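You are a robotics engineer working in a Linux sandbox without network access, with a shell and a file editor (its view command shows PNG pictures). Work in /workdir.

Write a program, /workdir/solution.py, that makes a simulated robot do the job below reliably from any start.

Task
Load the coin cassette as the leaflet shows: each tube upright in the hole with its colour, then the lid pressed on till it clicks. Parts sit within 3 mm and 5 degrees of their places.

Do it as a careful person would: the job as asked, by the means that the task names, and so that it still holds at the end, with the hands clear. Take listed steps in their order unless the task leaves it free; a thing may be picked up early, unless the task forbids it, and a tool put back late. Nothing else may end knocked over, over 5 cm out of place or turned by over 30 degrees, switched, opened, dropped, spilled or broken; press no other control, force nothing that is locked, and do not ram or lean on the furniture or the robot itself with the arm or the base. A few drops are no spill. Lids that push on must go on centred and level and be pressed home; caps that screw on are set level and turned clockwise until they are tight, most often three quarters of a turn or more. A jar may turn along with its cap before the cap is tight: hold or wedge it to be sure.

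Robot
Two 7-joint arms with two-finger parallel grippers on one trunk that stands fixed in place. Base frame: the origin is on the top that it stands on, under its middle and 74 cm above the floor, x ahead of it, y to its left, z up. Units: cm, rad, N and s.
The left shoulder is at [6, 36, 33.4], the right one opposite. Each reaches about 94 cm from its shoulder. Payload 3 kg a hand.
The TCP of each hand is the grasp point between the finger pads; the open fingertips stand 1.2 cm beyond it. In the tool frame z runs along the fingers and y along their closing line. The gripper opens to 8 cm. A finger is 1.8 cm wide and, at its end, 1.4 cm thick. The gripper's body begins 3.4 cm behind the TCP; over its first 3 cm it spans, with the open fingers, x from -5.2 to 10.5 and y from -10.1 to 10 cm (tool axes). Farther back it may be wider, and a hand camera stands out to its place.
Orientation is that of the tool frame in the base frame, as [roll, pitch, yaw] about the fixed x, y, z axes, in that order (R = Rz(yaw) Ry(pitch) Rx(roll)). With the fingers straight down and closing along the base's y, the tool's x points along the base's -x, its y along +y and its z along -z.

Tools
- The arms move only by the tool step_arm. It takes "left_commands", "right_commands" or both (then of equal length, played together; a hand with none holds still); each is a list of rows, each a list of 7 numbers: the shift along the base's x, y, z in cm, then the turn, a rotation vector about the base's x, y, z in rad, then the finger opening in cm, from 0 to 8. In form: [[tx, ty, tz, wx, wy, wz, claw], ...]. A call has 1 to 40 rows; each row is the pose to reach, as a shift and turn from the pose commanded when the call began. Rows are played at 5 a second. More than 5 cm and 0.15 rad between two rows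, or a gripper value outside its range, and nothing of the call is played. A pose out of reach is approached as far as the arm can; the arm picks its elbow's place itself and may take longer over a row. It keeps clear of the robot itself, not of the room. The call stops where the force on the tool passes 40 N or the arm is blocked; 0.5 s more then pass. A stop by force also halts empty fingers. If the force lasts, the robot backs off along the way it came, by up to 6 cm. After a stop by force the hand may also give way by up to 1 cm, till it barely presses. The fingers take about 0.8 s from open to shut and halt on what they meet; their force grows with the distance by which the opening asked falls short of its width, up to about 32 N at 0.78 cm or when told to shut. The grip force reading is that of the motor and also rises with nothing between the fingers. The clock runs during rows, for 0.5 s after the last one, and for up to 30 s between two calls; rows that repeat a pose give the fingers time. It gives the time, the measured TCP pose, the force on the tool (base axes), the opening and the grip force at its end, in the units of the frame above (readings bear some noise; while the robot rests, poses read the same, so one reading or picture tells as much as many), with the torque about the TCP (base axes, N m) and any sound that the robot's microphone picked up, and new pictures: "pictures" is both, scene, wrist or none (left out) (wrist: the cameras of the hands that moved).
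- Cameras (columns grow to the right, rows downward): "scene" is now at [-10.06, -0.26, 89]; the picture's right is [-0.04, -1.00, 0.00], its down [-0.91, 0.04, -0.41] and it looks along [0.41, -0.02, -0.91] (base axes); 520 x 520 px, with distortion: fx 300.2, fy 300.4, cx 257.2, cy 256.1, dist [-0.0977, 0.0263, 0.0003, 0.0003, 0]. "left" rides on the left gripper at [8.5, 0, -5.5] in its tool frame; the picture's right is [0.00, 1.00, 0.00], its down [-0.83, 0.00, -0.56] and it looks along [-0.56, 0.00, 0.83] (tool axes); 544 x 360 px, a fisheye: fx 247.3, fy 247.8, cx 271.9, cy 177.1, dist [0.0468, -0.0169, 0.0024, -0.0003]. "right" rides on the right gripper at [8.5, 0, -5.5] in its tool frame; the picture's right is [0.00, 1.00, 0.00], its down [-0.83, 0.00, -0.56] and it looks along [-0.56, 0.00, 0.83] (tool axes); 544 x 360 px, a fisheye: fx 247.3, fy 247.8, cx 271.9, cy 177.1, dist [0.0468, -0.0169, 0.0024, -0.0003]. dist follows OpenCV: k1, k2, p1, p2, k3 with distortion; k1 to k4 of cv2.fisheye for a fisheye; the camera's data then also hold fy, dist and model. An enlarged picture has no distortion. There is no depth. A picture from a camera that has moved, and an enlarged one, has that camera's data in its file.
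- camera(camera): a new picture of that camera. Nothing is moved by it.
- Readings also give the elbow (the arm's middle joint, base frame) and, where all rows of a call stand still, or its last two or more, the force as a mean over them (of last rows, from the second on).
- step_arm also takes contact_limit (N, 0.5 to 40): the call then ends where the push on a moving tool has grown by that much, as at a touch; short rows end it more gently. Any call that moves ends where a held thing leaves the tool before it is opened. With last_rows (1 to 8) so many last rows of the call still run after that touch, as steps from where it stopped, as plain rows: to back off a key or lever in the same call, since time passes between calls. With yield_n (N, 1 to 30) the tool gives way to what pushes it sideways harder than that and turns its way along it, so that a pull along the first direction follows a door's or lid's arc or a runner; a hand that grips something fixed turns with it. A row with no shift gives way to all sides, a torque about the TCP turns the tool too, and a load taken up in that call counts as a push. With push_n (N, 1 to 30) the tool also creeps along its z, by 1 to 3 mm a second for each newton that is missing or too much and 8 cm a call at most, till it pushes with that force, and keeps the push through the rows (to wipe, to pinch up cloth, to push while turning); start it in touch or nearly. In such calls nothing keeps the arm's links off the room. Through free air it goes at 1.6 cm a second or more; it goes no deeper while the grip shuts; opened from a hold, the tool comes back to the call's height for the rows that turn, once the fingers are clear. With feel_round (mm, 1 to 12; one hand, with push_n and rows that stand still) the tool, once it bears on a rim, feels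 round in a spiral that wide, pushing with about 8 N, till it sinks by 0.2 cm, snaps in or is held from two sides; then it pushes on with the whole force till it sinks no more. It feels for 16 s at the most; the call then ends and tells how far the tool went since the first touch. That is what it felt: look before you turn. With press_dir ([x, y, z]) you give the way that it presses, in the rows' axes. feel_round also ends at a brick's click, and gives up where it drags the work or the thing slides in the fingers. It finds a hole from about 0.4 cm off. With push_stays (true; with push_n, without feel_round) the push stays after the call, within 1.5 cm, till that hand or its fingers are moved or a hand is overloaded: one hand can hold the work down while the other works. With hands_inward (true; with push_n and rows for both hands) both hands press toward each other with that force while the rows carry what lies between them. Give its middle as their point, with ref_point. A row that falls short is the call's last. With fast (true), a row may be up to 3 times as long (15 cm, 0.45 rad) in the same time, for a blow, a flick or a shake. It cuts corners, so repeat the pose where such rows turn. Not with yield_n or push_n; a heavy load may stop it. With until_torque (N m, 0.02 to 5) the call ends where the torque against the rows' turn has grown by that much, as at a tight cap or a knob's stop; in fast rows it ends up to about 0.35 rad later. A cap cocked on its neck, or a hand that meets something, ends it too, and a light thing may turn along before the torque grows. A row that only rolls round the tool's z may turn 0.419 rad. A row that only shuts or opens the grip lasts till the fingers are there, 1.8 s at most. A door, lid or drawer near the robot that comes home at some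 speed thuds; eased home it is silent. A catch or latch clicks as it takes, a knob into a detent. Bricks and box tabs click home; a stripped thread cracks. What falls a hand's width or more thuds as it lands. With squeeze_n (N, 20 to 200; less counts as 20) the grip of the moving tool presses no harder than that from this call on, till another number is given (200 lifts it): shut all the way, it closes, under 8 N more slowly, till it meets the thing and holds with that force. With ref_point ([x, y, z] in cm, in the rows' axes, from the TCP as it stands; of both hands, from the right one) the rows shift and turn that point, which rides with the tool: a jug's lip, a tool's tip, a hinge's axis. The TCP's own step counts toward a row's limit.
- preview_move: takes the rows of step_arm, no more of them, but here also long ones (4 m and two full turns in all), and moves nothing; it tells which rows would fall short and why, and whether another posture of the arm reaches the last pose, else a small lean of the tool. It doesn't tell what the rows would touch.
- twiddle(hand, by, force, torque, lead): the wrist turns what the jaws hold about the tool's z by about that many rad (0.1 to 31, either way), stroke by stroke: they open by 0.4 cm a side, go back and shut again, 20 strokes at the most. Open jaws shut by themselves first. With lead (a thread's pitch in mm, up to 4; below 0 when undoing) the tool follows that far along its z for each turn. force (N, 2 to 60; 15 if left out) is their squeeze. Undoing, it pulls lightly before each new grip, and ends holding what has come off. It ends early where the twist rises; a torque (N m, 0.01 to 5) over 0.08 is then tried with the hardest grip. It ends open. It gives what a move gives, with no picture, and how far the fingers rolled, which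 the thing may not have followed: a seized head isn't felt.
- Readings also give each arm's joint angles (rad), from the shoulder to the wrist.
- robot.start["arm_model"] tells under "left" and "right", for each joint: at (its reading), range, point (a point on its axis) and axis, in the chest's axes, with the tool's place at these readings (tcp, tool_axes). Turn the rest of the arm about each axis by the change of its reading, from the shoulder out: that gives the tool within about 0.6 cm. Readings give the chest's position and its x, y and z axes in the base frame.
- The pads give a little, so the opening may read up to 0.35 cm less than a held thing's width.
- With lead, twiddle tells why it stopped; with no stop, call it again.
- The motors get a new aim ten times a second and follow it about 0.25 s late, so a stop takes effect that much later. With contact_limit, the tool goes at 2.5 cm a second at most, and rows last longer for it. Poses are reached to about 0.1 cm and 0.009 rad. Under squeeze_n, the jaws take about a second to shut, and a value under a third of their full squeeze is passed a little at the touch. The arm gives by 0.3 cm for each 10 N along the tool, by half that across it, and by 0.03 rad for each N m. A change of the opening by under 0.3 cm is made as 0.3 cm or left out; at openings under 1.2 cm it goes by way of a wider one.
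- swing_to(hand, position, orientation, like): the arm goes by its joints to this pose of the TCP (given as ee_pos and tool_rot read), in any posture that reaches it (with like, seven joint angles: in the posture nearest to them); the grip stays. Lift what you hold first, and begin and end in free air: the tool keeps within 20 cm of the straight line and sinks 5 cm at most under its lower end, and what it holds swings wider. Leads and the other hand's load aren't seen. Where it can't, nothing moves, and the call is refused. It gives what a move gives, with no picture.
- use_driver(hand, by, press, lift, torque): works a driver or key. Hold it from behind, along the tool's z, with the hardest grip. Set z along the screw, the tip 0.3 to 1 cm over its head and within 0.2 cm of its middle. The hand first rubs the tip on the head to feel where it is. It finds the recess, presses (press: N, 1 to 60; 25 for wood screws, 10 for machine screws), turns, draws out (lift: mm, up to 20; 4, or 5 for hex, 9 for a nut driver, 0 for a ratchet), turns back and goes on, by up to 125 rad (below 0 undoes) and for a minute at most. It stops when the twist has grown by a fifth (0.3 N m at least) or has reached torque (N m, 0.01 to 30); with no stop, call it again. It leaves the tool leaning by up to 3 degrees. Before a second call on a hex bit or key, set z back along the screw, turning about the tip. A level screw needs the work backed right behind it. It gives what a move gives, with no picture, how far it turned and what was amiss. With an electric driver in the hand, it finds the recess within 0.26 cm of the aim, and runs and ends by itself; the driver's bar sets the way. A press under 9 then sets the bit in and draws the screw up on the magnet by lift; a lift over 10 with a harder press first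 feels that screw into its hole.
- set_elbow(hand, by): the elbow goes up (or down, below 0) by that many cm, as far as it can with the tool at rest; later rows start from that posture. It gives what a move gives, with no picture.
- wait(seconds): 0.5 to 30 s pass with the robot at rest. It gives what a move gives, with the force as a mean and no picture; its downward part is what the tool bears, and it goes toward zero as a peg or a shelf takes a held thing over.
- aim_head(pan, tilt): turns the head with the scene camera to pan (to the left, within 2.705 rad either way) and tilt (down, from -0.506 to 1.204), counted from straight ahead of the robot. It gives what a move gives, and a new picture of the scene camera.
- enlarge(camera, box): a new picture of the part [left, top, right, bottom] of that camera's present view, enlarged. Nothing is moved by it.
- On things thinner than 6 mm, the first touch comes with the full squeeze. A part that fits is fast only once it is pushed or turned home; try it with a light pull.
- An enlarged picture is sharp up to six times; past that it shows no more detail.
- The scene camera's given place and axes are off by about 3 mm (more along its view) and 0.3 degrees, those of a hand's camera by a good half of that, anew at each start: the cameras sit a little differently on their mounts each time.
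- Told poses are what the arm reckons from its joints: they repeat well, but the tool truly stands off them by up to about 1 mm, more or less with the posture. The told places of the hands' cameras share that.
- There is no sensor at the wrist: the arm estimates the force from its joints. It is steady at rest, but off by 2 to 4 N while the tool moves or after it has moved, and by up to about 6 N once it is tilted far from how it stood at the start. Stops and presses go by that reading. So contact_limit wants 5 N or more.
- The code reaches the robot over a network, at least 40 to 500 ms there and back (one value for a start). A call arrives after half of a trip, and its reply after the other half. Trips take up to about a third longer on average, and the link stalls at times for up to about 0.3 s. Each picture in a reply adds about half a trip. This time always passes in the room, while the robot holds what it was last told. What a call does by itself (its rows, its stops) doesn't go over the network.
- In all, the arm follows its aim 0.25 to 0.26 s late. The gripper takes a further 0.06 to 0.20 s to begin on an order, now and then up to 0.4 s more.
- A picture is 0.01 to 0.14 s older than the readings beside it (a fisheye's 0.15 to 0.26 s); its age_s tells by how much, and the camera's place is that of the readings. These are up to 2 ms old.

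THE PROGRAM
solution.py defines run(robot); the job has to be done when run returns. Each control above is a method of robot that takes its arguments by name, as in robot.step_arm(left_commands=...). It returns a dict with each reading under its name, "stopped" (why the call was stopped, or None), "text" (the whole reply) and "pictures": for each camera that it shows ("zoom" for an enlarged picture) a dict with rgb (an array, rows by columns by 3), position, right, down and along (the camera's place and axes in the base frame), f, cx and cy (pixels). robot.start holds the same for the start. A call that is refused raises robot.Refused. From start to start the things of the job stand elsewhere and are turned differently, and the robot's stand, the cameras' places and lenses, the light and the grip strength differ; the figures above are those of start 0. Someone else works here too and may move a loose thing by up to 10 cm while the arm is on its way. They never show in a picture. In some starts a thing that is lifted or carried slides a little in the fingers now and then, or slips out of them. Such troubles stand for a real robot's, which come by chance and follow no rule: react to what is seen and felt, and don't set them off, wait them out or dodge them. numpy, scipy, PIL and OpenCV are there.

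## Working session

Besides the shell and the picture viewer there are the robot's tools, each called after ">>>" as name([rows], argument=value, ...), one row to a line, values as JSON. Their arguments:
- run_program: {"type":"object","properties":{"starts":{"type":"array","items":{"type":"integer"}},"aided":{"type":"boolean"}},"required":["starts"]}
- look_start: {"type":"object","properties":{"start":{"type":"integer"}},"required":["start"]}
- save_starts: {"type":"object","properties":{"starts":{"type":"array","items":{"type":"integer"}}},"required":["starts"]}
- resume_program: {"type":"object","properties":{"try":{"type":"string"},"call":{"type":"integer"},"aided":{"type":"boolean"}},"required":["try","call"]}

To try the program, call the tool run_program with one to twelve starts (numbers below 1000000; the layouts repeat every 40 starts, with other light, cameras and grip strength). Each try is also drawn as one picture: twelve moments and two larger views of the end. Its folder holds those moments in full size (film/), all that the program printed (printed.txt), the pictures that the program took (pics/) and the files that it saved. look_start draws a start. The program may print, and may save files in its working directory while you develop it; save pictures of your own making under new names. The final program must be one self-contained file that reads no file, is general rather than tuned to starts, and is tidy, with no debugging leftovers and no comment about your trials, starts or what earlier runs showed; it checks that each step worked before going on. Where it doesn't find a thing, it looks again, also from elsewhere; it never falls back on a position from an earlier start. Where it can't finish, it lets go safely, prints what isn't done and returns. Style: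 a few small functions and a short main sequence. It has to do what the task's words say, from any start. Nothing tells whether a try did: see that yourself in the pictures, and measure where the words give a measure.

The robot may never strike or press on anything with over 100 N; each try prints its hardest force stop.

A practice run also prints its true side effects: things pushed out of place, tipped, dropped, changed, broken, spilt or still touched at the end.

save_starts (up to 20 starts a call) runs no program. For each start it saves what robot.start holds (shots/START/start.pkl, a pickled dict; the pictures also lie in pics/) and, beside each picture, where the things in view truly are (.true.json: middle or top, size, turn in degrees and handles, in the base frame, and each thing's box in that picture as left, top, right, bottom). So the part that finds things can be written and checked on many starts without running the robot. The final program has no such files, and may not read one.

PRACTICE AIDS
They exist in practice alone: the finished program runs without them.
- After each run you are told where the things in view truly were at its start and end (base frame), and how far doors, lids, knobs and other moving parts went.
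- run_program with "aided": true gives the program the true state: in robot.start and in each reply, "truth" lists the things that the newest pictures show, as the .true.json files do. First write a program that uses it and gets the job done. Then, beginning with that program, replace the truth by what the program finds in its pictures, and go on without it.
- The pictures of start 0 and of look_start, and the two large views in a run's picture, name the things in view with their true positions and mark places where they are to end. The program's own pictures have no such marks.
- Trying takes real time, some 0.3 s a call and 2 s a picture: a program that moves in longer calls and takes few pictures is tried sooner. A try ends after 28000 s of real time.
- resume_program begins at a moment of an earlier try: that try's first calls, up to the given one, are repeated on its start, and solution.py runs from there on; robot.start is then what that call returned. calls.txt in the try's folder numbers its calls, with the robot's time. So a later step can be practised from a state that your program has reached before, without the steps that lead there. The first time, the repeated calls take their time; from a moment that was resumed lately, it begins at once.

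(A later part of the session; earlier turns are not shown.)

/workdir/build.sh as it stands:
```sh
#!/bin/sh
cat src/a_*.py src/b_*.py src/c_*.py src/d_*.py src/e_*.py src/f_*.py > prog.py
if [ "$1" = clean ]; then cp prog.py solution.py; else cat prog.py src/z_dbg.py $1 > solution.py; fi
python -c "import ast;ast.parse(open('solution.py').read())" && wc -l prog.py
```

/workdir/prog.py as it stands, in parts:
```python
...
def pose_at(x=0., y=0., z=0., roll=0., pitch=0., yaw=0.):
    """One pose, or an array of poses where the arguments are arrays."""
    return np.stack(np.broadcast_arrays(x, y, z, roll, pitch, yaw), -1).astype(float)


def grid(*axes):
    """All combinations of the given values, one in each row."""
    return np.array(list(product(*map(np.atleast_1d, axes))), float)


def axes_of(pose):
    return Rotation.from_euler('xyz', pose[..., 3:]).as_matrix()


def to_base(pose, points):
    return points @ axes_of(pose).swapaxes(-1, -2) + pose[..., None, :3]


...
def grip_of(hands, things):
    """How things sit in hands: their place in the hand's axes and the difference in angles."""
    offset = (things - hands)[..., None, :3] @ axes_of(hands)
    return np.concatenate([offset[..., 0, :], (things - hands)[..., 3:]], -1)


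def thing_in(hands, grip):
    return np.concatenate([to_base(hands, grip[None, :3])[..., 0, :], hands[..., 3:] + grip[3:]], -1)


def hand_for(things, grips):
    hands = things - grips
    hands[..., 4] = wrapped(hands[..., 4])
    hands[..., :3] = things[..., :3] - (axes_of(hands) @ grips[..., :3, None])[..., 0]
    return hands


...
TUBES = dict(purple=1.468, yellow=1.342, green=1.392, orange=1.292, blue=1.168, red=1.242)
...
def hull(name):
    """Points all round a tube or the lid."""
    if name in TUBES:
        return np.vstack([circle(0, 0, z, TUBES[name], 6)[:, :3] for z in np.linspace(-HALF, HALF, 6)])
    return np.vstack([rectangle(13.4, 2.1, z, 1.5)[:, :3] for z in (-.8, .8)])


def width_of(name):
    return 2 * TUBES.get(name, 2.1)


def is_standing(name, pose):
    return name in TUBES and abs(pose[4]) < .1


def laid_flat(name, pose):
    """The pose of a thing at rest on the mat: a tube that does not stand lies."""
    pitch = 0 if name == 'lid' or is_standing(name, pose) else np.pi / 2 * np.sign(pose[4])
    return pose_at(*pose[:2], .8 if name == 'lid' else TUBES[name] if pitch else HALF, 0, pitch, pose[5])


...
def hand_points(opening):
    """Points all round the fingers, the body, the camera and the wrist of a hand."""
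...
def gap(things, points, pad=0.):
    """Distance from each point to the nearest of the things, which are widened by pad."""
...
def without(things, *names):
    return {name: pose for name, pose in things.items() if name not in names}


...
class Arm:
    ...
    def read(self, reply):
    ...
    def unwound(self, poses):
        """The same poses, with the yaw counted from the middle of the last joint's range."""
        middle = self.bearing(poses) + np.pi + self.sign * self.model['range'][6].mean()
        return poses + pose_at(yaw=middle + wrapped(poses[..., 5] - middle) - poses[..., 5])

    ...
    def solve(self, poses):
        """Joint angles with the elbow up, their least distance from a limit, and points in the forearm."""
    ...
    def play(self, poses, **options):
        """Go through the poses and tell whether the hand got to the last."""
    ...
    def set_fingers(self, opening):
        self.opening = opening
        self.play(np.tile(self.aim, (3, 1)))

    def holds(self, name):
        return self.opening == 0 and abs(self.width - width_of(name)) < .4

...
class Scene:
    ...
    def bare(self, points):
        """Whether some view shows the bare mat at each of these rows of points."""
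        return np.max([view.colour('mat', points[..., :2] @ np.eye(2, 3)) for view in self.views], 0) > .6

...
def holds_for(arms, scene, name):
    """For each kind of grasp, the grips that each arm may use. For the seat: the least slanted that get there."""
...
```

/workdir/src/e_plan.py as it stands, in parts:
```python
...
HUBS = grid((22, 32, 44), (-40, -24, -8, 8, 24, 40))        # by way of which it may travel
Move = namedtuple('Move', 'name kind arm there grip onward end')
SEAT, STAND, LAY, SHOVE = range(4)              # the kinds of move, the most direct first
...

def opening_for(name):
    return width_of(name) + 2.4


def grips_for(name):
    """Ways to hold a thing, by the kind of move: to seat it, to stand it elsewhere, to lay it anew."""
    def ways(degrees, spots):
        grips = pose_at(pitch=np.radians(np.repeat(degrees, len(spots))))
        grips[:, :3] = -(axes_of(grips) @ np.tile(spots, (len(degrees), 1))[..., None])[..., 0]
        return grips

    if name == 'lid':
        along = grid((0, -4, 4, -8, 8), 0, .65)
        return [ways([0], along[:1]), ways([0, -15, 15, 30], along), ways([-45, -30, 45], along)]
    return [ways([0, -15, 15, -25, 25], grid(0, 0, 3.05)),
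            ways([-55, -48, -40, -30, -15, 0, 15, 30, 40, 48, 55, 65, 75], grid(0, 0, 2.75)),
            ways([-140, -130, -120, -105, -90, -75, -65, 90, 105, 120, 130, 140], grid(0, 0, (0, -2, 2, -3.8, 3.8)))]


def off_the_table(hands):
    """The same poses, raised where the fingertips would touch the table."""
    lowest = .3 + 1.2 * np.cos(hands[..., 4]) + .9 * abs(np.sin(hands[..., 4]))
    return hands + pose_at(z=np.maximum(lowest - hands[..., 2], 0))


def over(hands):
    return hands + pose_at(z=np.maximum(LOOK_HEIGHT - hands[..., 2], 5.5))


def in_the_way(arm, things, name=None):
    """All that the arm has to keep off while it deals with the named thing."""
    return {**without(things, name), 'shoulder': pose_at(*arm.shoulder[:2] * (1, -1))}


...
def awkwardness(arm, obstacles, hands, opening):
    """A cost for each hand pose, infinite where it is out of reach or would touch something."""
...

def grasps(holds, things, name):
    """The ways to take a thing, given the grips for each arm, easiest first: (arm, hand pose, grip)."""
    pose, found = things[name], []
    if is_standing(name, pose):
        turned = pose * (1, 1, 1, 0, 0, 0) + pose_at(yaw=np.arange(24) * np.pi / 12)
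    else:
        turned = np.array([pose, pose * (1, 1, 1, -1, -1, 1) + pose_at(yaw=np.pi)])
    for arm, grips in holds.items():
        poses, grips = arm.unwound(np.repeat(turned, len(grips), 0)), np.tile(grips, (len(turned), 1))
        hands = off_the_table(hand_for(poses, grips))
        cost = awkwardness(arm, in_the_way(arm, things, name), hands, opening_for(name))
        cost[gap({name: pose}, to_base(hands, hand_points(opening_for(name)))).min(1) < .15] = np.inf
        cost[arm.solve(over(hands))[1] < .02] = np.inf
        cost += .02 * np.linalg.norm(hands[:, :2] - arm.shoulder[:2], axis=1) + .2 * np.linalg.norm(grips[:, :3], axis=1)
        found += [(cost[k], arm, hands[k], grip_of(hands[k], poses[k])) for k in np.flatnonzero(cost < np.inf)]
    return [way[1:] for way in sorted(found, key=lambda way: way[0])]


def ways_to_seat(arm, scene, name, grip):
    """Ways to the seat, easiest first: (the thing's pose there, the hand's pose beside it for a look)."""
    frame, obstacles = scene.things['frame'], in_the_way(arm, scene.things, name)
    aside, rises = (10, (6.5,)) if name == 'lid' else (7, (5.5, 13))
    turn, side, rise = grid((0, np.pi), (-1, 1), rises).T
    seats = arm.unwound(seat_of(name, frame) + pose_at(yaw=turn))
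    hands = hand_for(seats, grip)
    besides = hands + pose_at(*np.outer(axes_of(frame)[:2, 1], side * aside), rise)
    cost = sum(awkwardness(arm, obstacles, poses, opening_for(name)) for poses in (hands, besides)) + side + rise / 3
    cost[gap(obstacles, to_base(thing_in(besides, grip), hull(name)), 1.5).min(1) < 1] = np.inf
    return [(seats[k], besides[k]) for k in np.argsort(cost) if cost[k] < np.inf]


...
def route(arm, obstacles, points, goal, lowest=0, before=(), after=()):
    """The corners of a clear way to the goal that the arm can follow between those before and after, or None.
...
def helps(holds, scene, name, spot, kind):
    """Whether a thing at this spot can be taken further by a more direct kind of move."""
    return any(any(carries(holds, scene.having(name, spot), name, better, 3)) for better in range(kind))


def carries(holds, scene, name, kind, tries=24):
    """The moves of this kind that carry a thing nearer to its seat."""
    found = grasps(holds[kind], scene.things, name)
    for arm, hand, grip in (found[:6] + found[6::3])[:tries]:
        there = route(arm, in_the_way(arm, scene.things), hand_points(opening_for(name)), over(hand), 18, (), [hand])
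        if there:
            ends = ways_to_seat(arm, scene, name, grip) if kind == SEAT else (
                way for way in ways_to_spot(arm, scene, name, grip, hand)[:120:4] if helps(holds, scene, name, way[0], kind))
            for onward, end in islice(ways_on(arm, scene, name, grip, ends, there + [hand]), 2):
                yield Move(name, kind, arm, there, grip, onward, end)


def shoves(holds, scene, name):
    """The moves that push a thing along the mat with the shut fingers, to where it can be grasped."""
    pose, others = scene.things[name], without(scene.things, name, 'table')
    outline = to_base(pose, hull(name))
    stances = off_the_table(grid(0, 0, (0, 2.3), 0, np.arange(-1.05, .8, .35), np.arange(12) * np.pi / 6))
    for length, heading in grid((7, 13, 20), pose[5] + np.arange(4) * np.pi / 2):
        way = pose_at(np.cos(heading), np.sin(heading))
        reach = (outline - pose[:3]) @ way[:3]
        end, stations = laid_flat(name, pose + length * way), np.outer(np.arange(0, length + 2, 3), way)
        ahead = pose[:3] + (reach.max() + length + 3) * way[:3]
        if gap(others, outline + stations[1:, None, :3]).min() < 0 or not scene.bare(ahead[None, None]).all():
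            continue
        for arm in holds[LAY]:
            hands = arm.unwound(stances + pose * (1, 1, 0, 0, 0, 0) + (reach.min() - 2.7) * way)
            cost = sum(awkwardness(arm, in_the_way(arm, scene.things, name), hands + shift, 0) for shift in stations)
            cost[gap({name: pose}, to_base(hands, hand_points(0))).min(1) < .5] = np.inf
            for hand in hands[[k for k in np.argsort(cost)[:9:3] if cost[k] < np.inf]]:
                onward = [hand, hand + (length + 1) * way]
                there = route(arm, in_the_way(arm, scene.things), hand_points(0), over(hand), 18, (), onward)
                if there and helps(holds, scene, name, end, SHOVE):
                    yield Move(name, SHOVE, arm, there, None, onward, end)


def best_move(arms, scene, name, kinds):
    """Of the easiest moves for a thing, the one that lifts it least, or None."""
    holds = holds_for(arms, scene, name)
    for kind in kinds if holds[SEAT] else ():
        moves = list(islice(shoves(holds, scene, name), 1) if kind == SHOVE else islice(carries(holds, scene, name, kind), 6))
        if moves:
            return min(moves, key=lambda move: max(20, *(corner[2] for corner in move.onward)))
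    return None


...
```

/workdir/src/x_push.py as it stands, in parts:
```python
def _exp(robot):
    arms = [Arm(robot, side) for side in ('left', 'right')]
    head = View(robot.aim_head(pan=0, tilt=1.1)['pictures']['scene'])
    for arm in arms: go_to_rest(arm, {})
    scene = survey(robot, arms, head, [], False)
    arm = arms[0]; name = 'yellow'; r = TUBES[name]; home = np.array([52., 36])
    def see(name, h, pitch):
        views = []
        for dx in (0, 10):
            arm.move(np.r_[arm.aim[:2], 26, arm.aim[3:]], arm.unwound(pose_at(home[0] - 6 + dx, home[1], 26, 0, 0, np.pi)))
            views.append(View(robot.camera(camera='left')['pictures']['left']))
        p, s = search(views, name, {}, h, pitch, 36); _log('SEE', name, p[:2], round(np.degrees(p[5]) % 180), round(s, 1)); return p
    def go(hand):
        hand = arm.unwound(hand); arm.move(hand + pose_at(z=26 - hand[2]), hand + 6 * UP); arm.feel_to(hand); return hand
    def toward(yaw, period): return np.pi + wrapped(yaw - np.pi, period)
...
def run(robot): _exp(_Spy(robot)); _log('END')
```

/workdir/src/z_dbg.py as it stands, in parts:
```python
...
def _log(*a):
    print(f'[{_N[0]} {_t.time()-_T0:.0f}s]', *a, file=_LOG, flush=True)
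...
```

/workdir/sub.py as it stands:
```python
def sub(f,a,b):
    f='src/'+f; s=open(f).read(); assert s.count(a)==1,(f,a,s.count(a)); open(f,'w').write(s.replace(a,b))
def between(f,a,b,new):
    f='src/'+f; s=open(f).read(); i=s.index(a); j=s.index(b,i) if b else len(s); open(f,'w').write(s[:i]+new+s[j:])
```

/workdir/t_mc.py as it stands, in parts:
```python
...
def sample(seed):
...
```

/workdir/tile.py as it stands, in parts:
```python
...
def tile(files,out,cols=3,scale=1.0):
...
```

```bash
cd /workdir && export OMP_NUM_THREADS=1
python - <<'E'
from sub import *
sub('e_plan.py',"'name kind arm there grip onward end')","'name kind arm grip skew there onward end')")
between('e_plan.py','def opening_for(','def grips_for(','''def opening_for(name, skew=0.):
    return min((width_of(name) + 1.8 * abs(np.sin(skew))) / np.cos(skew) + 2.4, 8)


''')
between('e_plan.py','def grasps(','def ways_to_seat(','''def grasps(holds, things, name):
    """The ways to take a thing, given the grips for each arm, easiest first: (arm, hand pose, grip, skew).

    Fingers that come down skew on a lying tube turn it into line as they shut.
    """
    pose, found = things[name], []
    if is_standing(name, pose):
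        turned = pose * (1, 1, 1, 0, 0, 0) + pose_at(yaw=np.arange(24) * np.pi / 12)
    else:
        turned = np.array([pose, pose * (1, 1, 1, -1, -1, 1) + pose_at(yaw=np.pi)])
    for arm, skew in product(holds, (0, -.3, .3, -.6, .6, -.85, .85) if name in TUBES and len(turned) == 2 else [0]):
        poses = np.repeat(turned, len(holds[arm]), 0)
        hands = off_the_table(hand_for(poses, np.tile(holds[arm], (len(turned), 1))))
        grips, hands = grip_of(hands, poses), arm.unwound(hands + pose_at(yaw=skew))
        obstacles, opening = in_the_way(arm, things, name), opening_for(name, skew)
        cost = awkwardness(arm, obstacles, hands, opening) + 3 * abs(skew) + .2 * np.linalg.norm(grips[:, :3], axis=1)
        cost += .02 * np.linalg.norm(hands[:, :2] - arm.shoulder[:2], axis=1)
        for k in np.flatnonzero((cost < np.inf) & (arm.solve(over(hands))[1] > .02)):
            if gap({name: pose}, to_base(hands[k], hand_points(opening))).min() > .15 + .4 * abs(skew) and (
                    not skew or gap(obstacles, to_base(thing_in(hands[k], grips[k]), hull(name))).min() > -.7):
                found.append((cost[k], arm, hands[k], grips[k], skew))
    return [way[1:] for way in sorted(found, key=lambda way: way[0])]


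''')
sub('e_plan.py','''    for arm, hand, grip in (found[:6] + found[6::3])[:tries]:
        there = route(arm, in_the_way(arm, scene.things), hand_points(opening_for(name)), over(hand), 18, (), [hand])''','''    for arm, hand, grip, skew in (found[:6] + found[6::3])[:tries]:
        there = route(arm, in_the_way(arm, scene.things), hand_points(opening_for(name, skew)), over(hand), 18, (), [hand])''')
sub('e_plan.py','Move(name, kind, arm, there, grip, onward, end)','Move(name, kind, arm, grip, skew, there, onward, end)')
sub('e_plan.py','Move(name, SHOVE, arm, there, None, onward, end)','Move(name, SHOVE, arm, None, 0, there, onward, end)')
sub('e_plan.py','.min() < 0 or not scene.bare','.min() < -.8 or not scene.bare')
E
./build.sh; cat v/1.txt v/2.txt | grep '\*\*' | cut -d' ' -f1 > v/bad.txt
(timeout 570 python t_mc.py $(head -16 v/bad.txt) > v/3.txt 2>&1 & timeout 570 python t_mc.py $(tail -n +17 v/bad.txt) > v/4.txt 2>&1; wait; cat v/3.txt v/4.txt | cut -c1-130)
```

```text
1086 prog.py
7 27 (12,-10,18d) **blue FAIL [ 20.6 -26.2   1.9]  8s
11 2 (28,7,30d) pRz8(g130 [ 48 -24]) pRz14(g75 [ 51 -36]) pRz23  19s
13 25 (1,-7,-3d) **lid FAIL [ 32.6 -10.5   4.9]  9s
14 3 (3,11,-25d) rRz12(g105 [ 45 -12]) rRz14(g75 [ 54 -30]) rRz15  19s
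21 6 (-7,-7,-9d) **red FAIL [38.1  7.8  4.5]  24s
22 16 (6,-18,73d) bRz15(g48 [ 22 -34]) gRz15(g130 [ 16 -24]) gLz14(g75 [54 18]) gLz15  33s
24 8 (21,-10,-53d) gLz12(g-90 [ 20 -27]) gLz14(g-55 [39 21]) gRz15  20s
32 25 (-18,-8,-36d) **yellow FAIL [26.8  8.5  4.3]  13s
38 5 (9,8,13d) oRz14(g-55 [20 -3]) oRz18t  8s
39 29 (-7,9,0d) **orange FAIL [40.7 -4.8  1.9]  15s
41 14 (-1,-8,-15d) **lid FAIL [29.1 12.2  4.3]  7s
45 27 (12,-6,-10d) **blue FAIL [ 23.6 -26.6   4.5]  8s
55 29 (20,1,-82d) rRz15(g-105 [ 40 -33]) rRz14(g-55 [ 39 -45]) rRz18  17s
57 1 (26,-12,26d) lRz18(g30 [ 16 -21]) bRz14(g-40 [ 23 -33]) bRz15  13s
72 27 (-13,12,-13d) **red FAIL [41.6 -1.2  4.5]  17s
74 4 (-0,-9,-4d) **lid FAIL [23.1 -7.4  1.4]  15s
77 1 (11,9,36d) **red FAIL [ 46.6 -22.3   2. ]  7s
84 14 (-7,6,-1d) **red FAIL [43.2 15.8  1.4]  13s
93 29 (-2,-5,2d) **lid FAIL [ 28.1 -14.4   5. ]  12s
97 3 (20,-2,-13d) bLz18(g-105 [ 28 -26]) bRz14(g-55 [18  6]) bRz15  19s
98 7 (-1,-10,5d) **lid FAIL [26.9 -7.3  3.1]  5s
103 12 (28,8,34d) gRz14(g-55 [ 47 -17]) gRz18  9s
104 15 (28,-9,-8d) rLz12(g120 [50 16]) rLz14(g-55 [54 33]) rLz15  9s
109 12 (-17,0,-79d) **orange FAIL [36.  27.5  3.4]  16s
111 10 (-26,3,1d) yRz15(g-105 [29 20]) yLz14(g75 [51 33]) yLz15  15s
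116 5 (-2,-9,44d) yLz18(g90 [ 33 -20]) yLz14(g75 [42 15]) yLz22  17s
118 8 (6,-6,4d) lLSHOVE([ 28 -13]>[ 26 -20]) lLz15(g15 [ 27 -20]) lLz20  8s
121 5 (-10,-13,10d) **blue FAIL [ 33.6 -28.6   4.5]  10s
129 12 (20,1,5d) bRz15(g-15 [ 34 -16]) gRz12(g90 [ 40 -10]) gRz14(g75 [ 51 -30]) gRz15  40s
131 10 (26,-8,-5d) **blue FAIL [ 16.5 -31.2   1.4]  5s
132 24 (-8,-19,32d) **purple FAIL [18.8  1.3  5.3]  18s
```

```bash
cd /workdir && export OMP_NUM_THREADS=1 && cat > t_why2.py <<'E'
from t_mc import *
def why(arms,scene,name):
    holds=holds_for(arms,scene,name); s=f'{name} seat {[a.side[0] for a in holds[0]]} {[len(grasps(holds[k],scene.things,name)) for k in range(3)]}'
    pose, others = scene.things[name], without(scene.things, name, 'table')
    outline = to_base(pose, hull(name))
    stances = off_the_table(grid(0, 0, (0, 2.3), 0, np.arange(-1.05, .8, .35), np.arange(12) * np.pi / 6))
    for heading in pose[5] + np.arange(4) * np.pi / 2:
        way = pose_at(np.cos(heading), np.sin(heading)); reach = (outline - pose[:3]) @ way[:3]
        st=np.arange(0,22,3); g=np.array([gap(others, outline + d*way[:3]).min() for d in st]); free=st[np.minimum.accumulate(g)>-.8].max(); s+=f' | {way[:2]} free {free} hand'
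        for arm in arms:
            hands = arm.unwound(stances + pose * (1, 1, 0, 0, 0, 0) + (reach.min() - 2.7) * way)
            c=np.cumsum([awkwardness(arm, in_the_way(arm, scene.things, name), hands + d*way, 0) for d in st],0); s+=f' {int(3*np.isfinite(c).any(1).sum()-3)}'
    print(s,flush=True)
for seed in map(int,sys.argv[1:]):
    st,arms,sc,n=sample(seed); print(seed,end=' '); why(arms,sc,n)
E
timeout 560 python t_why2.py 7 21 32 39 45 72 77 84 109 121 132 13 41 74 93 98
```

```text
7 blue seat ['l', 'r'] [0, 0, 1] | [-0.3  1. ] free 21 hand -3 -3 | [-1.  -0.3] free 6 hand -3 -3 | [ 0.3 -1. ] free 21 hand 6 3 | [1.  0.3] free 6 hand -3 -3
21 red seat ['l', 'r'] [0, 0, 0] | [-0.2 -1. ] free 21 hand -3 -3 | [ 1.  -0.2] free 3 hand 3 3 | [0.2 1. ] free 21 hand 9 9 | [-1.   0.2] free 21 hand -3 -3
32 yellow seat ['l', 'r'] [0, 0, 0] | [-0.4 -0.9] free 21 hand 3 3 | [ 0.9 -0.4] free 6 hand -3 -3 | [0.4 0.9] free 21 hand 0 0 | [-0.9  0.4] free 3 hand -3 -3
39 orange seat ['l', 'r'] [0, 0, 0] | [-0.3  1. ] free 9 hand -3 -3 | [-1.  -0.3] free 6 hand -3 -3 | [ 0.3 -1. ] free 21 hand -3 -3 | [1.  0.3] free 3 hand -3 -3
45 blue seat ['l', 'r'] [0, 0, 0] | [-0.2 -1. ] free 21 hand 0 -3 | [ 1.  -0.2] free 3 hand -3 -3 | [0.2 1. ] free 21 hand -3 -3 | [-1.   0.2] free 9 hand -3 -3
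72 red seat ['l'] [0, 0, 0] | [-0.2 -1. ] free 21 hand -3 -3 | [ 1.  -0.2] free 3 hand -3 -3 | [0.2 1. ] free 21 hand -3 -3 | [-1.   0.2] free 6 hand -3 -3
77 red seat ['l', 'r'] [0, 0, 0] | [-0.4  0.9] free 6 hand 3 3 | [-0.9 -0.4] free 3 hand -3 -3 | [ 0.4 -0.9] free 21 hand -3 -3 | [0.9 0.4] free 3 hand -3 0
84 red seat ['l', 'r'] [0, 0, 0] | [0.2 1. ] free 21 hand -3 -3 | [-1.   0.2] free 0 hand -3 -3 | [-0.2 -1. ] free 21 hand -3 -3 | [ 1.  -0.2] free 9 hand -3 -3
109 orange seat ['l', 'r'] [0, 0, 0] | [-1.  -0.3] free 21 hand -3 -3 | [ 0.3 -1. ] free 3 hand 0 0 | [1.  0.3] free 21 hand 3 0 | [-0.3  1. ] free 21 hand -3 -3
121 blue seat ['l', 'r'] [0, 0, 0] | [-0.2 -1. ] free 21 hand -3 -3 | [ 1.  -0.2] free 3 hand -3 -3 | [0.2 1. ] free 18 hand 6 0 | [-1.   0.2] free 9 hand -3 -3
132 purple seat ['l', 'r'] [0, 0, 0] | [ 0.5 -0.9] free 21 hand 0 0 | [0.9 0.5] free 0 hand 0 0 | [-0.5  0.9] free 21 hand -3 -3 | [-0.9 -0.5] free 12 hand -3 -3
13 lid seat ['l', 'r'] [0, 0, 0] | [ 0.2 -1. ] free 0 hand -3 -3 | [1.  0.2] free 3 hand 3 3 | [-0.2  1. ] free 21 hand -3 -3 | [-1.  -0.2] free 21 hand -3 -3
41 lid seat ['l', 'r'] [0, 0, 0] | [-0.4 -0.9] free 21 hand -3 -3 | [ 0.9 -0.4] free 0 hand 6 6 | [0.4 0.9] free 3 hand 18 18 | [-0.9  0.4] free 18 hand -3 -3
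74 lid seat ['l', 'r'] [0, 0, 0] | [0.2 1. ] free 21 hand 21 6 | [-1.   0.2] free 18 hand -3 -3 | [-0.2 -1. ] free 21 hand 21 21 | [ 1.  -0.2] free 3 hand 6 6
93 lid seat ['l', 'r'] [0, 0, 0] | [ 0.3 -0.9] free 21 hand 3 3 | [0.9 0.3] free 0 hand 3 3 | [-0.3  0.9] free 21 hand -3 -3 | [-0.9 -0.3] free 18 hand -3 -3
98 lid seat ['l'] [0, 0, 0] | [-1.  0.] free 21 hand 6 6 | [-0. -1.] free 6 hand 9 9 | [ 1. -0.] free 6 hand 21 9 | [0. 1.] free 15 hand -3 -3
```

```bash
cd /workdir && python - <<'E'
from sub import *
between('x_push.py','    for delta in','def run(','''    def drag(name, h, way, length, force):
        h = go(h); arm.play(np.tile(arm.aim, (6, 1)), push_n=force, press_dir=[0, 0, -1]); arm.aim = arm.pose
        arm.play(between([arm.aim] * 2 + [arm.aim + length * way], .5, 1), push_n=force, press_dir=[0, 0, -1]); arm.aim = arm.pose; _log('DRAG', name, (length * way)[:2], force)
    for opening, fy, off, turn, pitch, length in ((0, 1, 0, 0, 0, 8), (0, 1, -3, 2, 0, 8), (0, 0, 3, 0, -.6, 8), (0, .5, 0, 2, -.6, 8), (0, 1, 0, 1, 0, -4), (0, 0, 3.5, 1, 0, -4)):
        p = see(name, r, np.pi / 2); arm.set_fingers(opening); a = toward(p[5], np.pi); ax = -pose_at(np.cos(a), np.sin(a)); hd = a + np.pi + turn * np.pi / 2
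        low = 1.2 * np.cos(pitch) + .9 * abs(np.sin(pitch)); yaw = toward(a + fy * np.pi / 2, np.pi); tip = axes_of(pose_at(pitch=pitch, yaw=yaw)) @ (.9 * np.sign(pitch), 0, -1.2)
        drag(name, pose_at(p[0] - tip[0], p[1] - tip[1], 2 * r + low + .4, 0, pitch, yaw) + off * ax, pose_at(np.cos(hd), np.sin(hd)), length, 8)
    see(name, r, np.pi / 2)
    p = scene.things['lid']; home[:] = p[:2] + (4, 0)
    for off, way, pitch, force in ((0, (0, 1), 0, 8), (1.9, (-1, 0), -.6, 8), (9, (0, 1), 0, 12)):
        p = see('lid', .8, 0); a = p[5] % np.pi; drag('lid', pose_at(p[0] + off * np.cos(a), p[1] + off * np.sin(a), 3.5, 0, pitch, np.pi), pose_at(*way), 6, force)
    see('lid', .8, 0)
''')
E
./build.sh src/x_push.py
```

```text
1086 prog.py
```

>>> run_program(starts=[46])

```text
start 46: the program crashed; ended at 139 s after 53 calls; force stops 0; side effects: none; picture: runs/020_start46/film.png
truly, at the start (base frame, cm): cassette frame middle [45.0, 0.9, 6.4], turned -90.0 degrees; two euro tube middle [22.0, -36.0, 5.3], turned -65.0 degrees; one euro tube middle [16.2, 1.2, 5.3], turned -172.0 degrees; twenty cent tube middle [33.6, 16.1, 6.0], turned -64.0 degrees; ten cent tube middle [45.0, -28.0, 6.0], turned -91.0 degrees; five cent tube middle [33.7, 20.9, 6.0], turned -75.0 degrees; cassette lid middle [27.2, -6.6, 0.8], turned -70.0 degrees; leaflet middle [61.9, -9.9, 13.3], turned -90.0 degrees; tube stand middle [33.7, 20.9, 1.4], turned -92.0 degrees; tube stand middle [45.7, -32.7, 1.4], turned -82.0 degrees
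truly, at the end (base frame, cm): cassette frame middle [45.0, 0.9, 6.4], turned -90.0 degrees; two euro tube middle [22.0, -36.0, 5.3], turned -65.0 degrees; one euro tube middle [53.8, 36.0, 1.3], turned -90.0 degrees; fifty cent tube middle [16.7, -45.2, 5.3], turned -159.0 degrees; twenty cent tube middle [33.6, 16.1, 6.0], turned -64.0 degrees; ten cent tube middle [45.0, -28.0, 6.0], turned -91.0 degrees; five cent tube middle [33.7, 20.9, 6.0], turned -75.0 degrees; cassette lid middle [27.2, -6.6, 0.8], turned -70.0 degrees; tube stand middle [33.7, 20.9, 1.4], turned -92.0 degrees
Traceback (most recent call last):
  File "solution.py", line 1177, in run
    def run(robot): _exp(_Spy(robot)); _log('END')
                    ~~~~^^^^^^^^^^^^^
  File "solution.py", line 1171, in _exp
    drag(name, pose_at(p[0] - tip[0], p[1] - tip[1], 2 * r + low + .4, 0, pitch, yaw) + off * ax, pose_at(np.cos(hd), np.sin(hd)), length, 8)
    ~~~~^^^^^^^^^^^^^^^^^^^^^^^^^^^^^^^^^^^^^^^^^^^^^^^^^^^^^^^^^^^^^^^^^^^^^^^^^^^^^^^^^^^^^^^^^^^^^^^^^^^^^^^^^^^^^^^^^^^^^^^^^^^^^^^^^^^^^
  File "solution.py", line 1166, in drag
    h = go(h); arm.play(np.tile(arm.aim, (6, 1)), push_n=force, press_dir=[0, 0, -1]); arm.aim = arm.pose
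  File "solution.py", line 1156, in go
    hand = arm.unwound(hand); arm.move(hand + pose_at(z=26 - hand[2]), hand + 6 * UP); arm.feel_to(hand); return hand
                              ~~~~~~~~^^^^^^^^^^^^^^^^^^^^^^^^^^^^^^^^^^^^^^^^^^^^^^^
  File "solution.py", line 512, in move
    raise Retry(f'the {self.side} hand did not get where it was sent')
<run_path>.Retry: the left hand did not get where it was sent
```

```bash
cd /workdir && grep -v "contact_limit': 8}.*  $" runs/020_start46/log.txt | grep -v SURVEY | cut -c1-220 | sed -E 's/ [0-9]+s\]/]/; s/stopped in row [0-9]* \(left hand\)//; s/.press_dir.*-1\]//' | tail -n +5; tail -3 runs/020_start46/calls.txt
```

```text
[29] SEE yellow [53.85 35.77] 179 1.9
[34]   step left {'push_n': 8, } [53.82, 35.78, 3.88] F [-0.8, -0.3, 7.7] w 0.0  
[35]   step left {'push_n': 8, } [61.94, 35.65, 3.86] F [-0.1, 0.1, 9.2] w 0.0  
[35] DRAG yellow [ 8.   -0.12] 8
[40] SEE yellow [61.54 35.6 ] 180 1.8
[45]   step left {'push_n': 8, } [58.61, 35.57, 3.85] F [-1.5, -0.2, 7.5] w 0.0  
[46]   step left {'push_n': 8, } [50.76, 35.66, 3.87] F [4.7, 1.1, 7.8] w 0.0  
[46] DRAG yellow [-8.    0.04] 8
[51] SEE yellow [54.01 35.76] 179 1.9
[53]   step left {} [55.72, 35.66, 26.05] F [4.1, -0.1, 1.5] w 0.0 : the arm was blocked (hand on something outside); the comman 
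[53] RETRY the left hand did not get where it was sent
51 133.5 s camera
52 135.1 s step_arm
53 138.8 s step_arm
```

```bash
cd /workdir && sed -i 's/home = np.array(\[52., 36\])/home = np.array([42., 39])/; s/in ((0, 1, 0, 0, 0, 8), (0, 1, -3, 2, 0, 8), (0, 0, 3, 0, -.6, 8), (0, .5, 0, 2, -.6, 8)/in ((0, 0, 2, 0, -.6, 5), (0, .7, 0, 2, -.6, 5)/' src/x_push.py && ./build.sh src/x_push.py
```

```text
1086 prog.py
```

>>> run_program(starts=[46])

```text
start 46: the program ran to its end; ended at 244 s after 108 calls; force stops 0; side effects: none; picture: runs/021_start46/film.png
truly, at the start (base frame, cm): cassette frame middle [45.0, 0.9, 6.4], turned -90.0 degrees; two euro tube middle [22.0, -36.0, 5.3], turned -65.0 degrees; one euro tube middle [16.2, 1.2, 5.3], turned -172.0 degrees; twenty cent tube middle [33.6, 16.1, 6.0], turned -64.0 degrees; ten cent tube middle [45.0, -28.0, 6.0], turned -91.0 degrees; five cent tube middle [33.7, 20.9, 6.0], turned -75.0 degrees; cassette lid middle [27.2, -6.6, 0.8], turned -70.0 degrees; leaflet middle [61.9, -9.9, 13.3], turned -90.0 degrees; tube stand middle [33.7, 20.9, 1.4], turned -92.0 degrees; tube stand middle [45.7, -32.7, 1.4], turned -82.0 degrees
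truly, at the end (base frame, cm): cassette frame middle [45.0, 0.9, 6.4], turned -90.0 degrees; two euro tube middle [22.0, -36.0, 5.3], turned -65.0 degrees; one euro tube middle [43.5, 35.5, 1.3], turned 90.0 degrees; fifty cent tube middle [16.7, -45.2, 5.3], turned -159.0 degrees; twenty cent tube middle [33.6, 16.1, 6.0], turned -64.0 degrees; ten cent tube middle [45.0, -28.0, 6.0], turned -91.0 degrees; five cent tube middle [33.7, 20.9, 6.0], turned -75.0 degrees; cassette lid middle [21.8, 5.2, 0.8], turned -69.0 degrees; leaflet middle [61.9, -9.9, 13.3], turned -90.0 degrees; tube stand middle [45.7, -32.7, 1.4], turned -82.0 degrees; tube stand middle [33.7, 20.9, 1.4], turned -92.0 degrees
```

```bash
cd /workdir && grep -v "contact_limit': 8}.*  $" runs/021_start46/log.txt | grep -v SURVEY | cut -c1-220 | sed -E 's/ [0-9]+s\]/]/; s/stopped in row [0-9]* \(left hand\)//; s/.press_dir.*-1\]//' | tail -n +5
```

```text
[29] SEE yellow [43.73 38.77] 180 1.9
[34]   step left {'push_n': 8, } [45.68, 38.78, 4.15] F [0.4, 0.9, 7.9] w 0.0  
[35]   step left {'push_n': 8, } [50.74, 38.8, 4.14] F [-0.9, 0.6, 8.2] w 0.0  
[35] DRAG yellow [ 5.   -0.01] 8
[40] SEE yellow [47.98 38.79] 179 1.8
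[45]   step left {'push_n': 8, } [47.96, 38.72, 4.16] F [-0.9, -0.9, 6.0] w 0.0  
[46]   step left {'push_n': 8, } [43.08, 38.81, 4.17] F [6.2, -1.3, 8.9] w 0.0  
[46] DRAG yellow [-5.    0.06] 8
[51] SEE yellow [43.71 38.86] 180 1.9
[56]   step left {'push_n': 8, } [43.73, 38.86, 3.87] F [0.9, -0.3, 6.3] w 0.0  
[57]   step left {'push_n': 8, } [43.72, 34.85, 3.25] F [0.6, 1.4, 0.7] w 0.0  
[57] DRAG yellow [-0. -4.] 8
[62] SEE yellow [43.74 37.26] 179 1.8
[67]   step left {'push_n': 8, } [47.25, 37.23, 3.84] F [-1.7, -0.2, 7.8] w 0.0  
[68]   step left {'push_n': 8, } [47.25, 33.26, 3.52] F [2.0, -0.2, 2.4] w 0.0  
[68] DRAG yellow [-0.04 -4.  ] 8
[73] SEE yellow [43.69 35.25] 180 1.9
[77] SEE lid [27.38 -6.94] 110 1.8
[81]   step left {'push_n': 8, } [27.35, -6.93, 2.82] F [1.3, -0.1, 4.0] w 0.0  
[82]   step left {'push_n': 8, } [27.32, -1.07, 2.81] F [0.7, -2.5, 8.8] w 0.0  
[82] DRAG lid [0. 6.] 8
[88] SEE lid [27.37 -0.86] 110 1.9
[92]   step left {'push_n': 8, } [26.82, 0.92, 3.12] F [1.6, 2.4, 15.9] w 0.0  
[93]   step left {'push_n': 8, } [20.94, 0.87, 3.11] F [5.5, 1.2, 6.0] w 0.0  
[93] DRAG lid [-6.  0.] 8
[98] SEE lid [21.9  -0.99] 110 1.4
[102]   step left {'push_n': 12, } [18.54, 7.48, 2.84] F [-1.1, 2.3, 11.8] w 0.0  
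[103]   step left {'push_n': 12, } [18.58, 13.42, 2.84] F [0.7, -1.4, 12.5] w 0.0  
[103] DRAG lid [0. 6.] 12
[108] SEE lid [22.    5.15] 110 1.5
[108] END
```

```bash
cd /workdir && export OMP_NUM_THREADS=1
python - <<'E'
from sub import *
between('e_plan.py','def shoves(','def best_move(','''def presses(name, pose):
    """Hand poses that put the shut fingertips just over the top of a lying thing."""
    tops = to_base(pose, grid((-11, -6, 0, 6, 11), (-1.2, 1.2), 0) if name == 'lid' else grid(0, 0, np.linspace(-4.2, 4.2, 5)))
    hands = grid(0, 0, .4 + TUBES.get(name, .8), 0, np.arange(-1, .8, .25), np.arange(24) * np.pi / 12)
    tips = (axes_of(hands) @ pose_at(.9 * np.sign(hands[:, 4]), 0, -1.2)[:, :3, None])[..., 0]
    hands = (hands + pose_at(*(tops[:, None] - tips).transpose(2, 0, 1))).reshape(-1, 6)
    return hands[gap({name: pose}, to_base(hands, hand_points(0))).min(1) > 0]


def strokes(arm, scene, name):
    """The straight ways in which the arm can drag a thing over the mat: (room gained, shift, hand poses)."""
    def room(shift):
        return gap(without(obstacles, 'table'), outline + shift[:3] + (0, 0, 4)).clip(0, 12).mean()

    pose, obstacles = scene.things[name], in_the_way(arm, scene.things, name)
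    outline, starts = to_base(pose, hull(name)), arm.unwound(presses(name, pose))
    first = awkwardness(arm, obstacles, starts, 0)
    for heading in pose[5] + np.arange(0, 6.2, np.pi / 6 if name == 'lid' else np.pi):
        way, best = pose_at(np.cos(heading), np.sin(heading)), np.argsort(first)[:300]
        hands, cost = starts[best], first[best]
        for shift in np.outer(np.arange(2.5, 21, 2.5), way):
            cost = np.maximum(cost, awkwardness(arm, obstacles, hands + shift, 0))
            hands, cost = hands[cost < np.inf], cost[cost < np.inf]
            if not len(hands) or gap(without(obstacles, 'table'), outline + shift[:3]).min() < -.8:
                break
            if scene.bare((pose + shift + 15 * way)[None, None, :3]).all() or (pose + shift)[1] ** 2 < 40 ** 2:
                yield room(shift) - room(0 * shift), shift, hands[np.argsort(cost)[:15:5]]


def drags(holds, scene, name):
    """The moves that drag a lying thing to where it can be grasped, then those that only make it freer."""
    found = [(*stroke, arm) for arm in holds[LAY] for stroke in strokes(arm, scene, name)]
    for must_help, (gain, shift, hands, arm) in product((True, False), sorted(found, key=lambda way: -way[0])[:24]):
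        end = laid_flat(name, scene.things[name] + shift)
        if helps(holds, scene, name, end, DRAG) if must_help else gain > .5:
            for hand in hands:
                onward = [hand, hand + shift]
                there = route(arm, in_the_way(arm, scene.things), hand_points(0), over(hand), 18, (), onward)
                if there:
                    yield Move(name, DRAG, arm, None, 0, there, onward, end)


''')
s=open('src/e_plan.py').read().replace('SHOVE','DRAG').replace('shoves(','drags('); open('src/e_plan.py','w').write(s)
sub('e_plan.py',"    move = move or best_move(arms, scene, wanted, (DRAG,))\n","    if not move and not is_standing(wanted, scene.things[wanted]):\n        move = best_move(arms, scene, wanted, [DRAG])\n")
sub('e_plan.py'," or (pose + shift)[1] ** 2 < 40 ** 2:"," or abs(pose[1] + shift[1]) < 36:")
sub('z_dbg.py','SHOVE','DRAG')
E
sed -i 's/SHOVE/DRAG/g' t_plan.py; ./build.sh; cat v/3.txt v/4.txt | grep -e '\*\*' -e SHOVE | cut -d' ' -f1 > v/bad.txt; echo 4 105 110 119 >> v/bad.txt
(timeout 570 python t_mc.py $(head -10 v/bad.txt) > v/5.txt 2>&1 & timeout 570 python t_mc.py $(tail -n +11 v/bad.txt) > v/6.txt 2>&1; wait; cat v/5.txt v/6.txt | cut -c1-130)
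```

```text
1106 prog.py
7 27 (12,-10,18d) bRDRAG([ 21 -26]>[ 19 -21]) bRz14(g-55 [ 19 -21]) bRz15t  17s
13 25 (1,-7,-3d) lLDRAG([ 33 -10]>[ 17 -13]) lLz20  13s
21 6 (-7,-7,-9d) rRDRAG([38  8]>[41 27]) rLz8(g105 [41 27]) rRz15(g75 [51 27]) rLz15  28s
32 25 (-18,-8,-36d) yLDRAG([27  9]>[34 26]) yLz14(g-55 [35 27]) yRz15  13s
39 29 (-7,9,0d) **orange FAIL [40.7 -4.8  1.9]  17s
41 14 (-1,-8,-15d) lLDRAG([29 12]>[17  3]) lRz20  18s
45 27 (12,-6,-10d) **blue FAIL [ 23.6 -26.6   4.5]  7s
72 27 (-13,12,-13d) rLDRAG([42 -1]>[45 18]) rLz14(g-55 [46 18]) rLz15  12s
74 4 (-0,-9,-4d) lLDRAG([23 -7]>[17  6]) lRz20  18s
77 1 (11,9,36d) **red FAIL [ 46.6 -22.3   2. ]  17s
84 14 (-7,6,-1d) **red FAIL [43.2 15.8  1.4]  5s
93 29 (-2,-5,2d) lLDRAG([ 28 -14]>[ 19 -23]) lRz18(g30 [ 20 -24]) lRz20  21s
98 7 (-1,-10,5d) lLDRAG([27 -7]>[27  0]) lLz20  27s
109 12 (-17,0,-79d) oLDRAG([36 27]>[26 24]) oRz15(g90 [26 25]) oRz14(g65 [ 45 -36]) oRz15  30s
118 8 (6,-6,4d) lLDRAG([ 28 -13]>[ 20 -15]) lLz8(g0 [ 21 -16]) lRz20  21s
121 5 (-10,-13,10d) bLDRAG([ 34 -29]>[ 31 -38]) bRz18(g120 [ 32 -38]) bRz14(g75 [30 15]) bRz23  33s
131 10 (26,-8,-5d) **blue FAIL [ 16.5 -31.2   1.4]  3s
132 24 (-8,-19,32d) pLDRAG([19  1]>[25 -9]) pLz15(g-90 [25 -9]) pLz14(g-55 [42 21]) pLz15  29s
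4 15 (-0,9,8d) lLDRAG([ 30 -10]>[18 -4]) lLz20  20s
105 6 (15,-5,32d) bRz15(g130 [ 39 -14]) bLz15(g-55 [ 36 -45]) bLz15  23s
110 13 (3,-8,14d) lLDRAG([33 -4]>[23  7]) lRz20  22s
119 9 (1,-11,4d) lLDRAG([31 -1]>[23  0]) lRz20  30s
```

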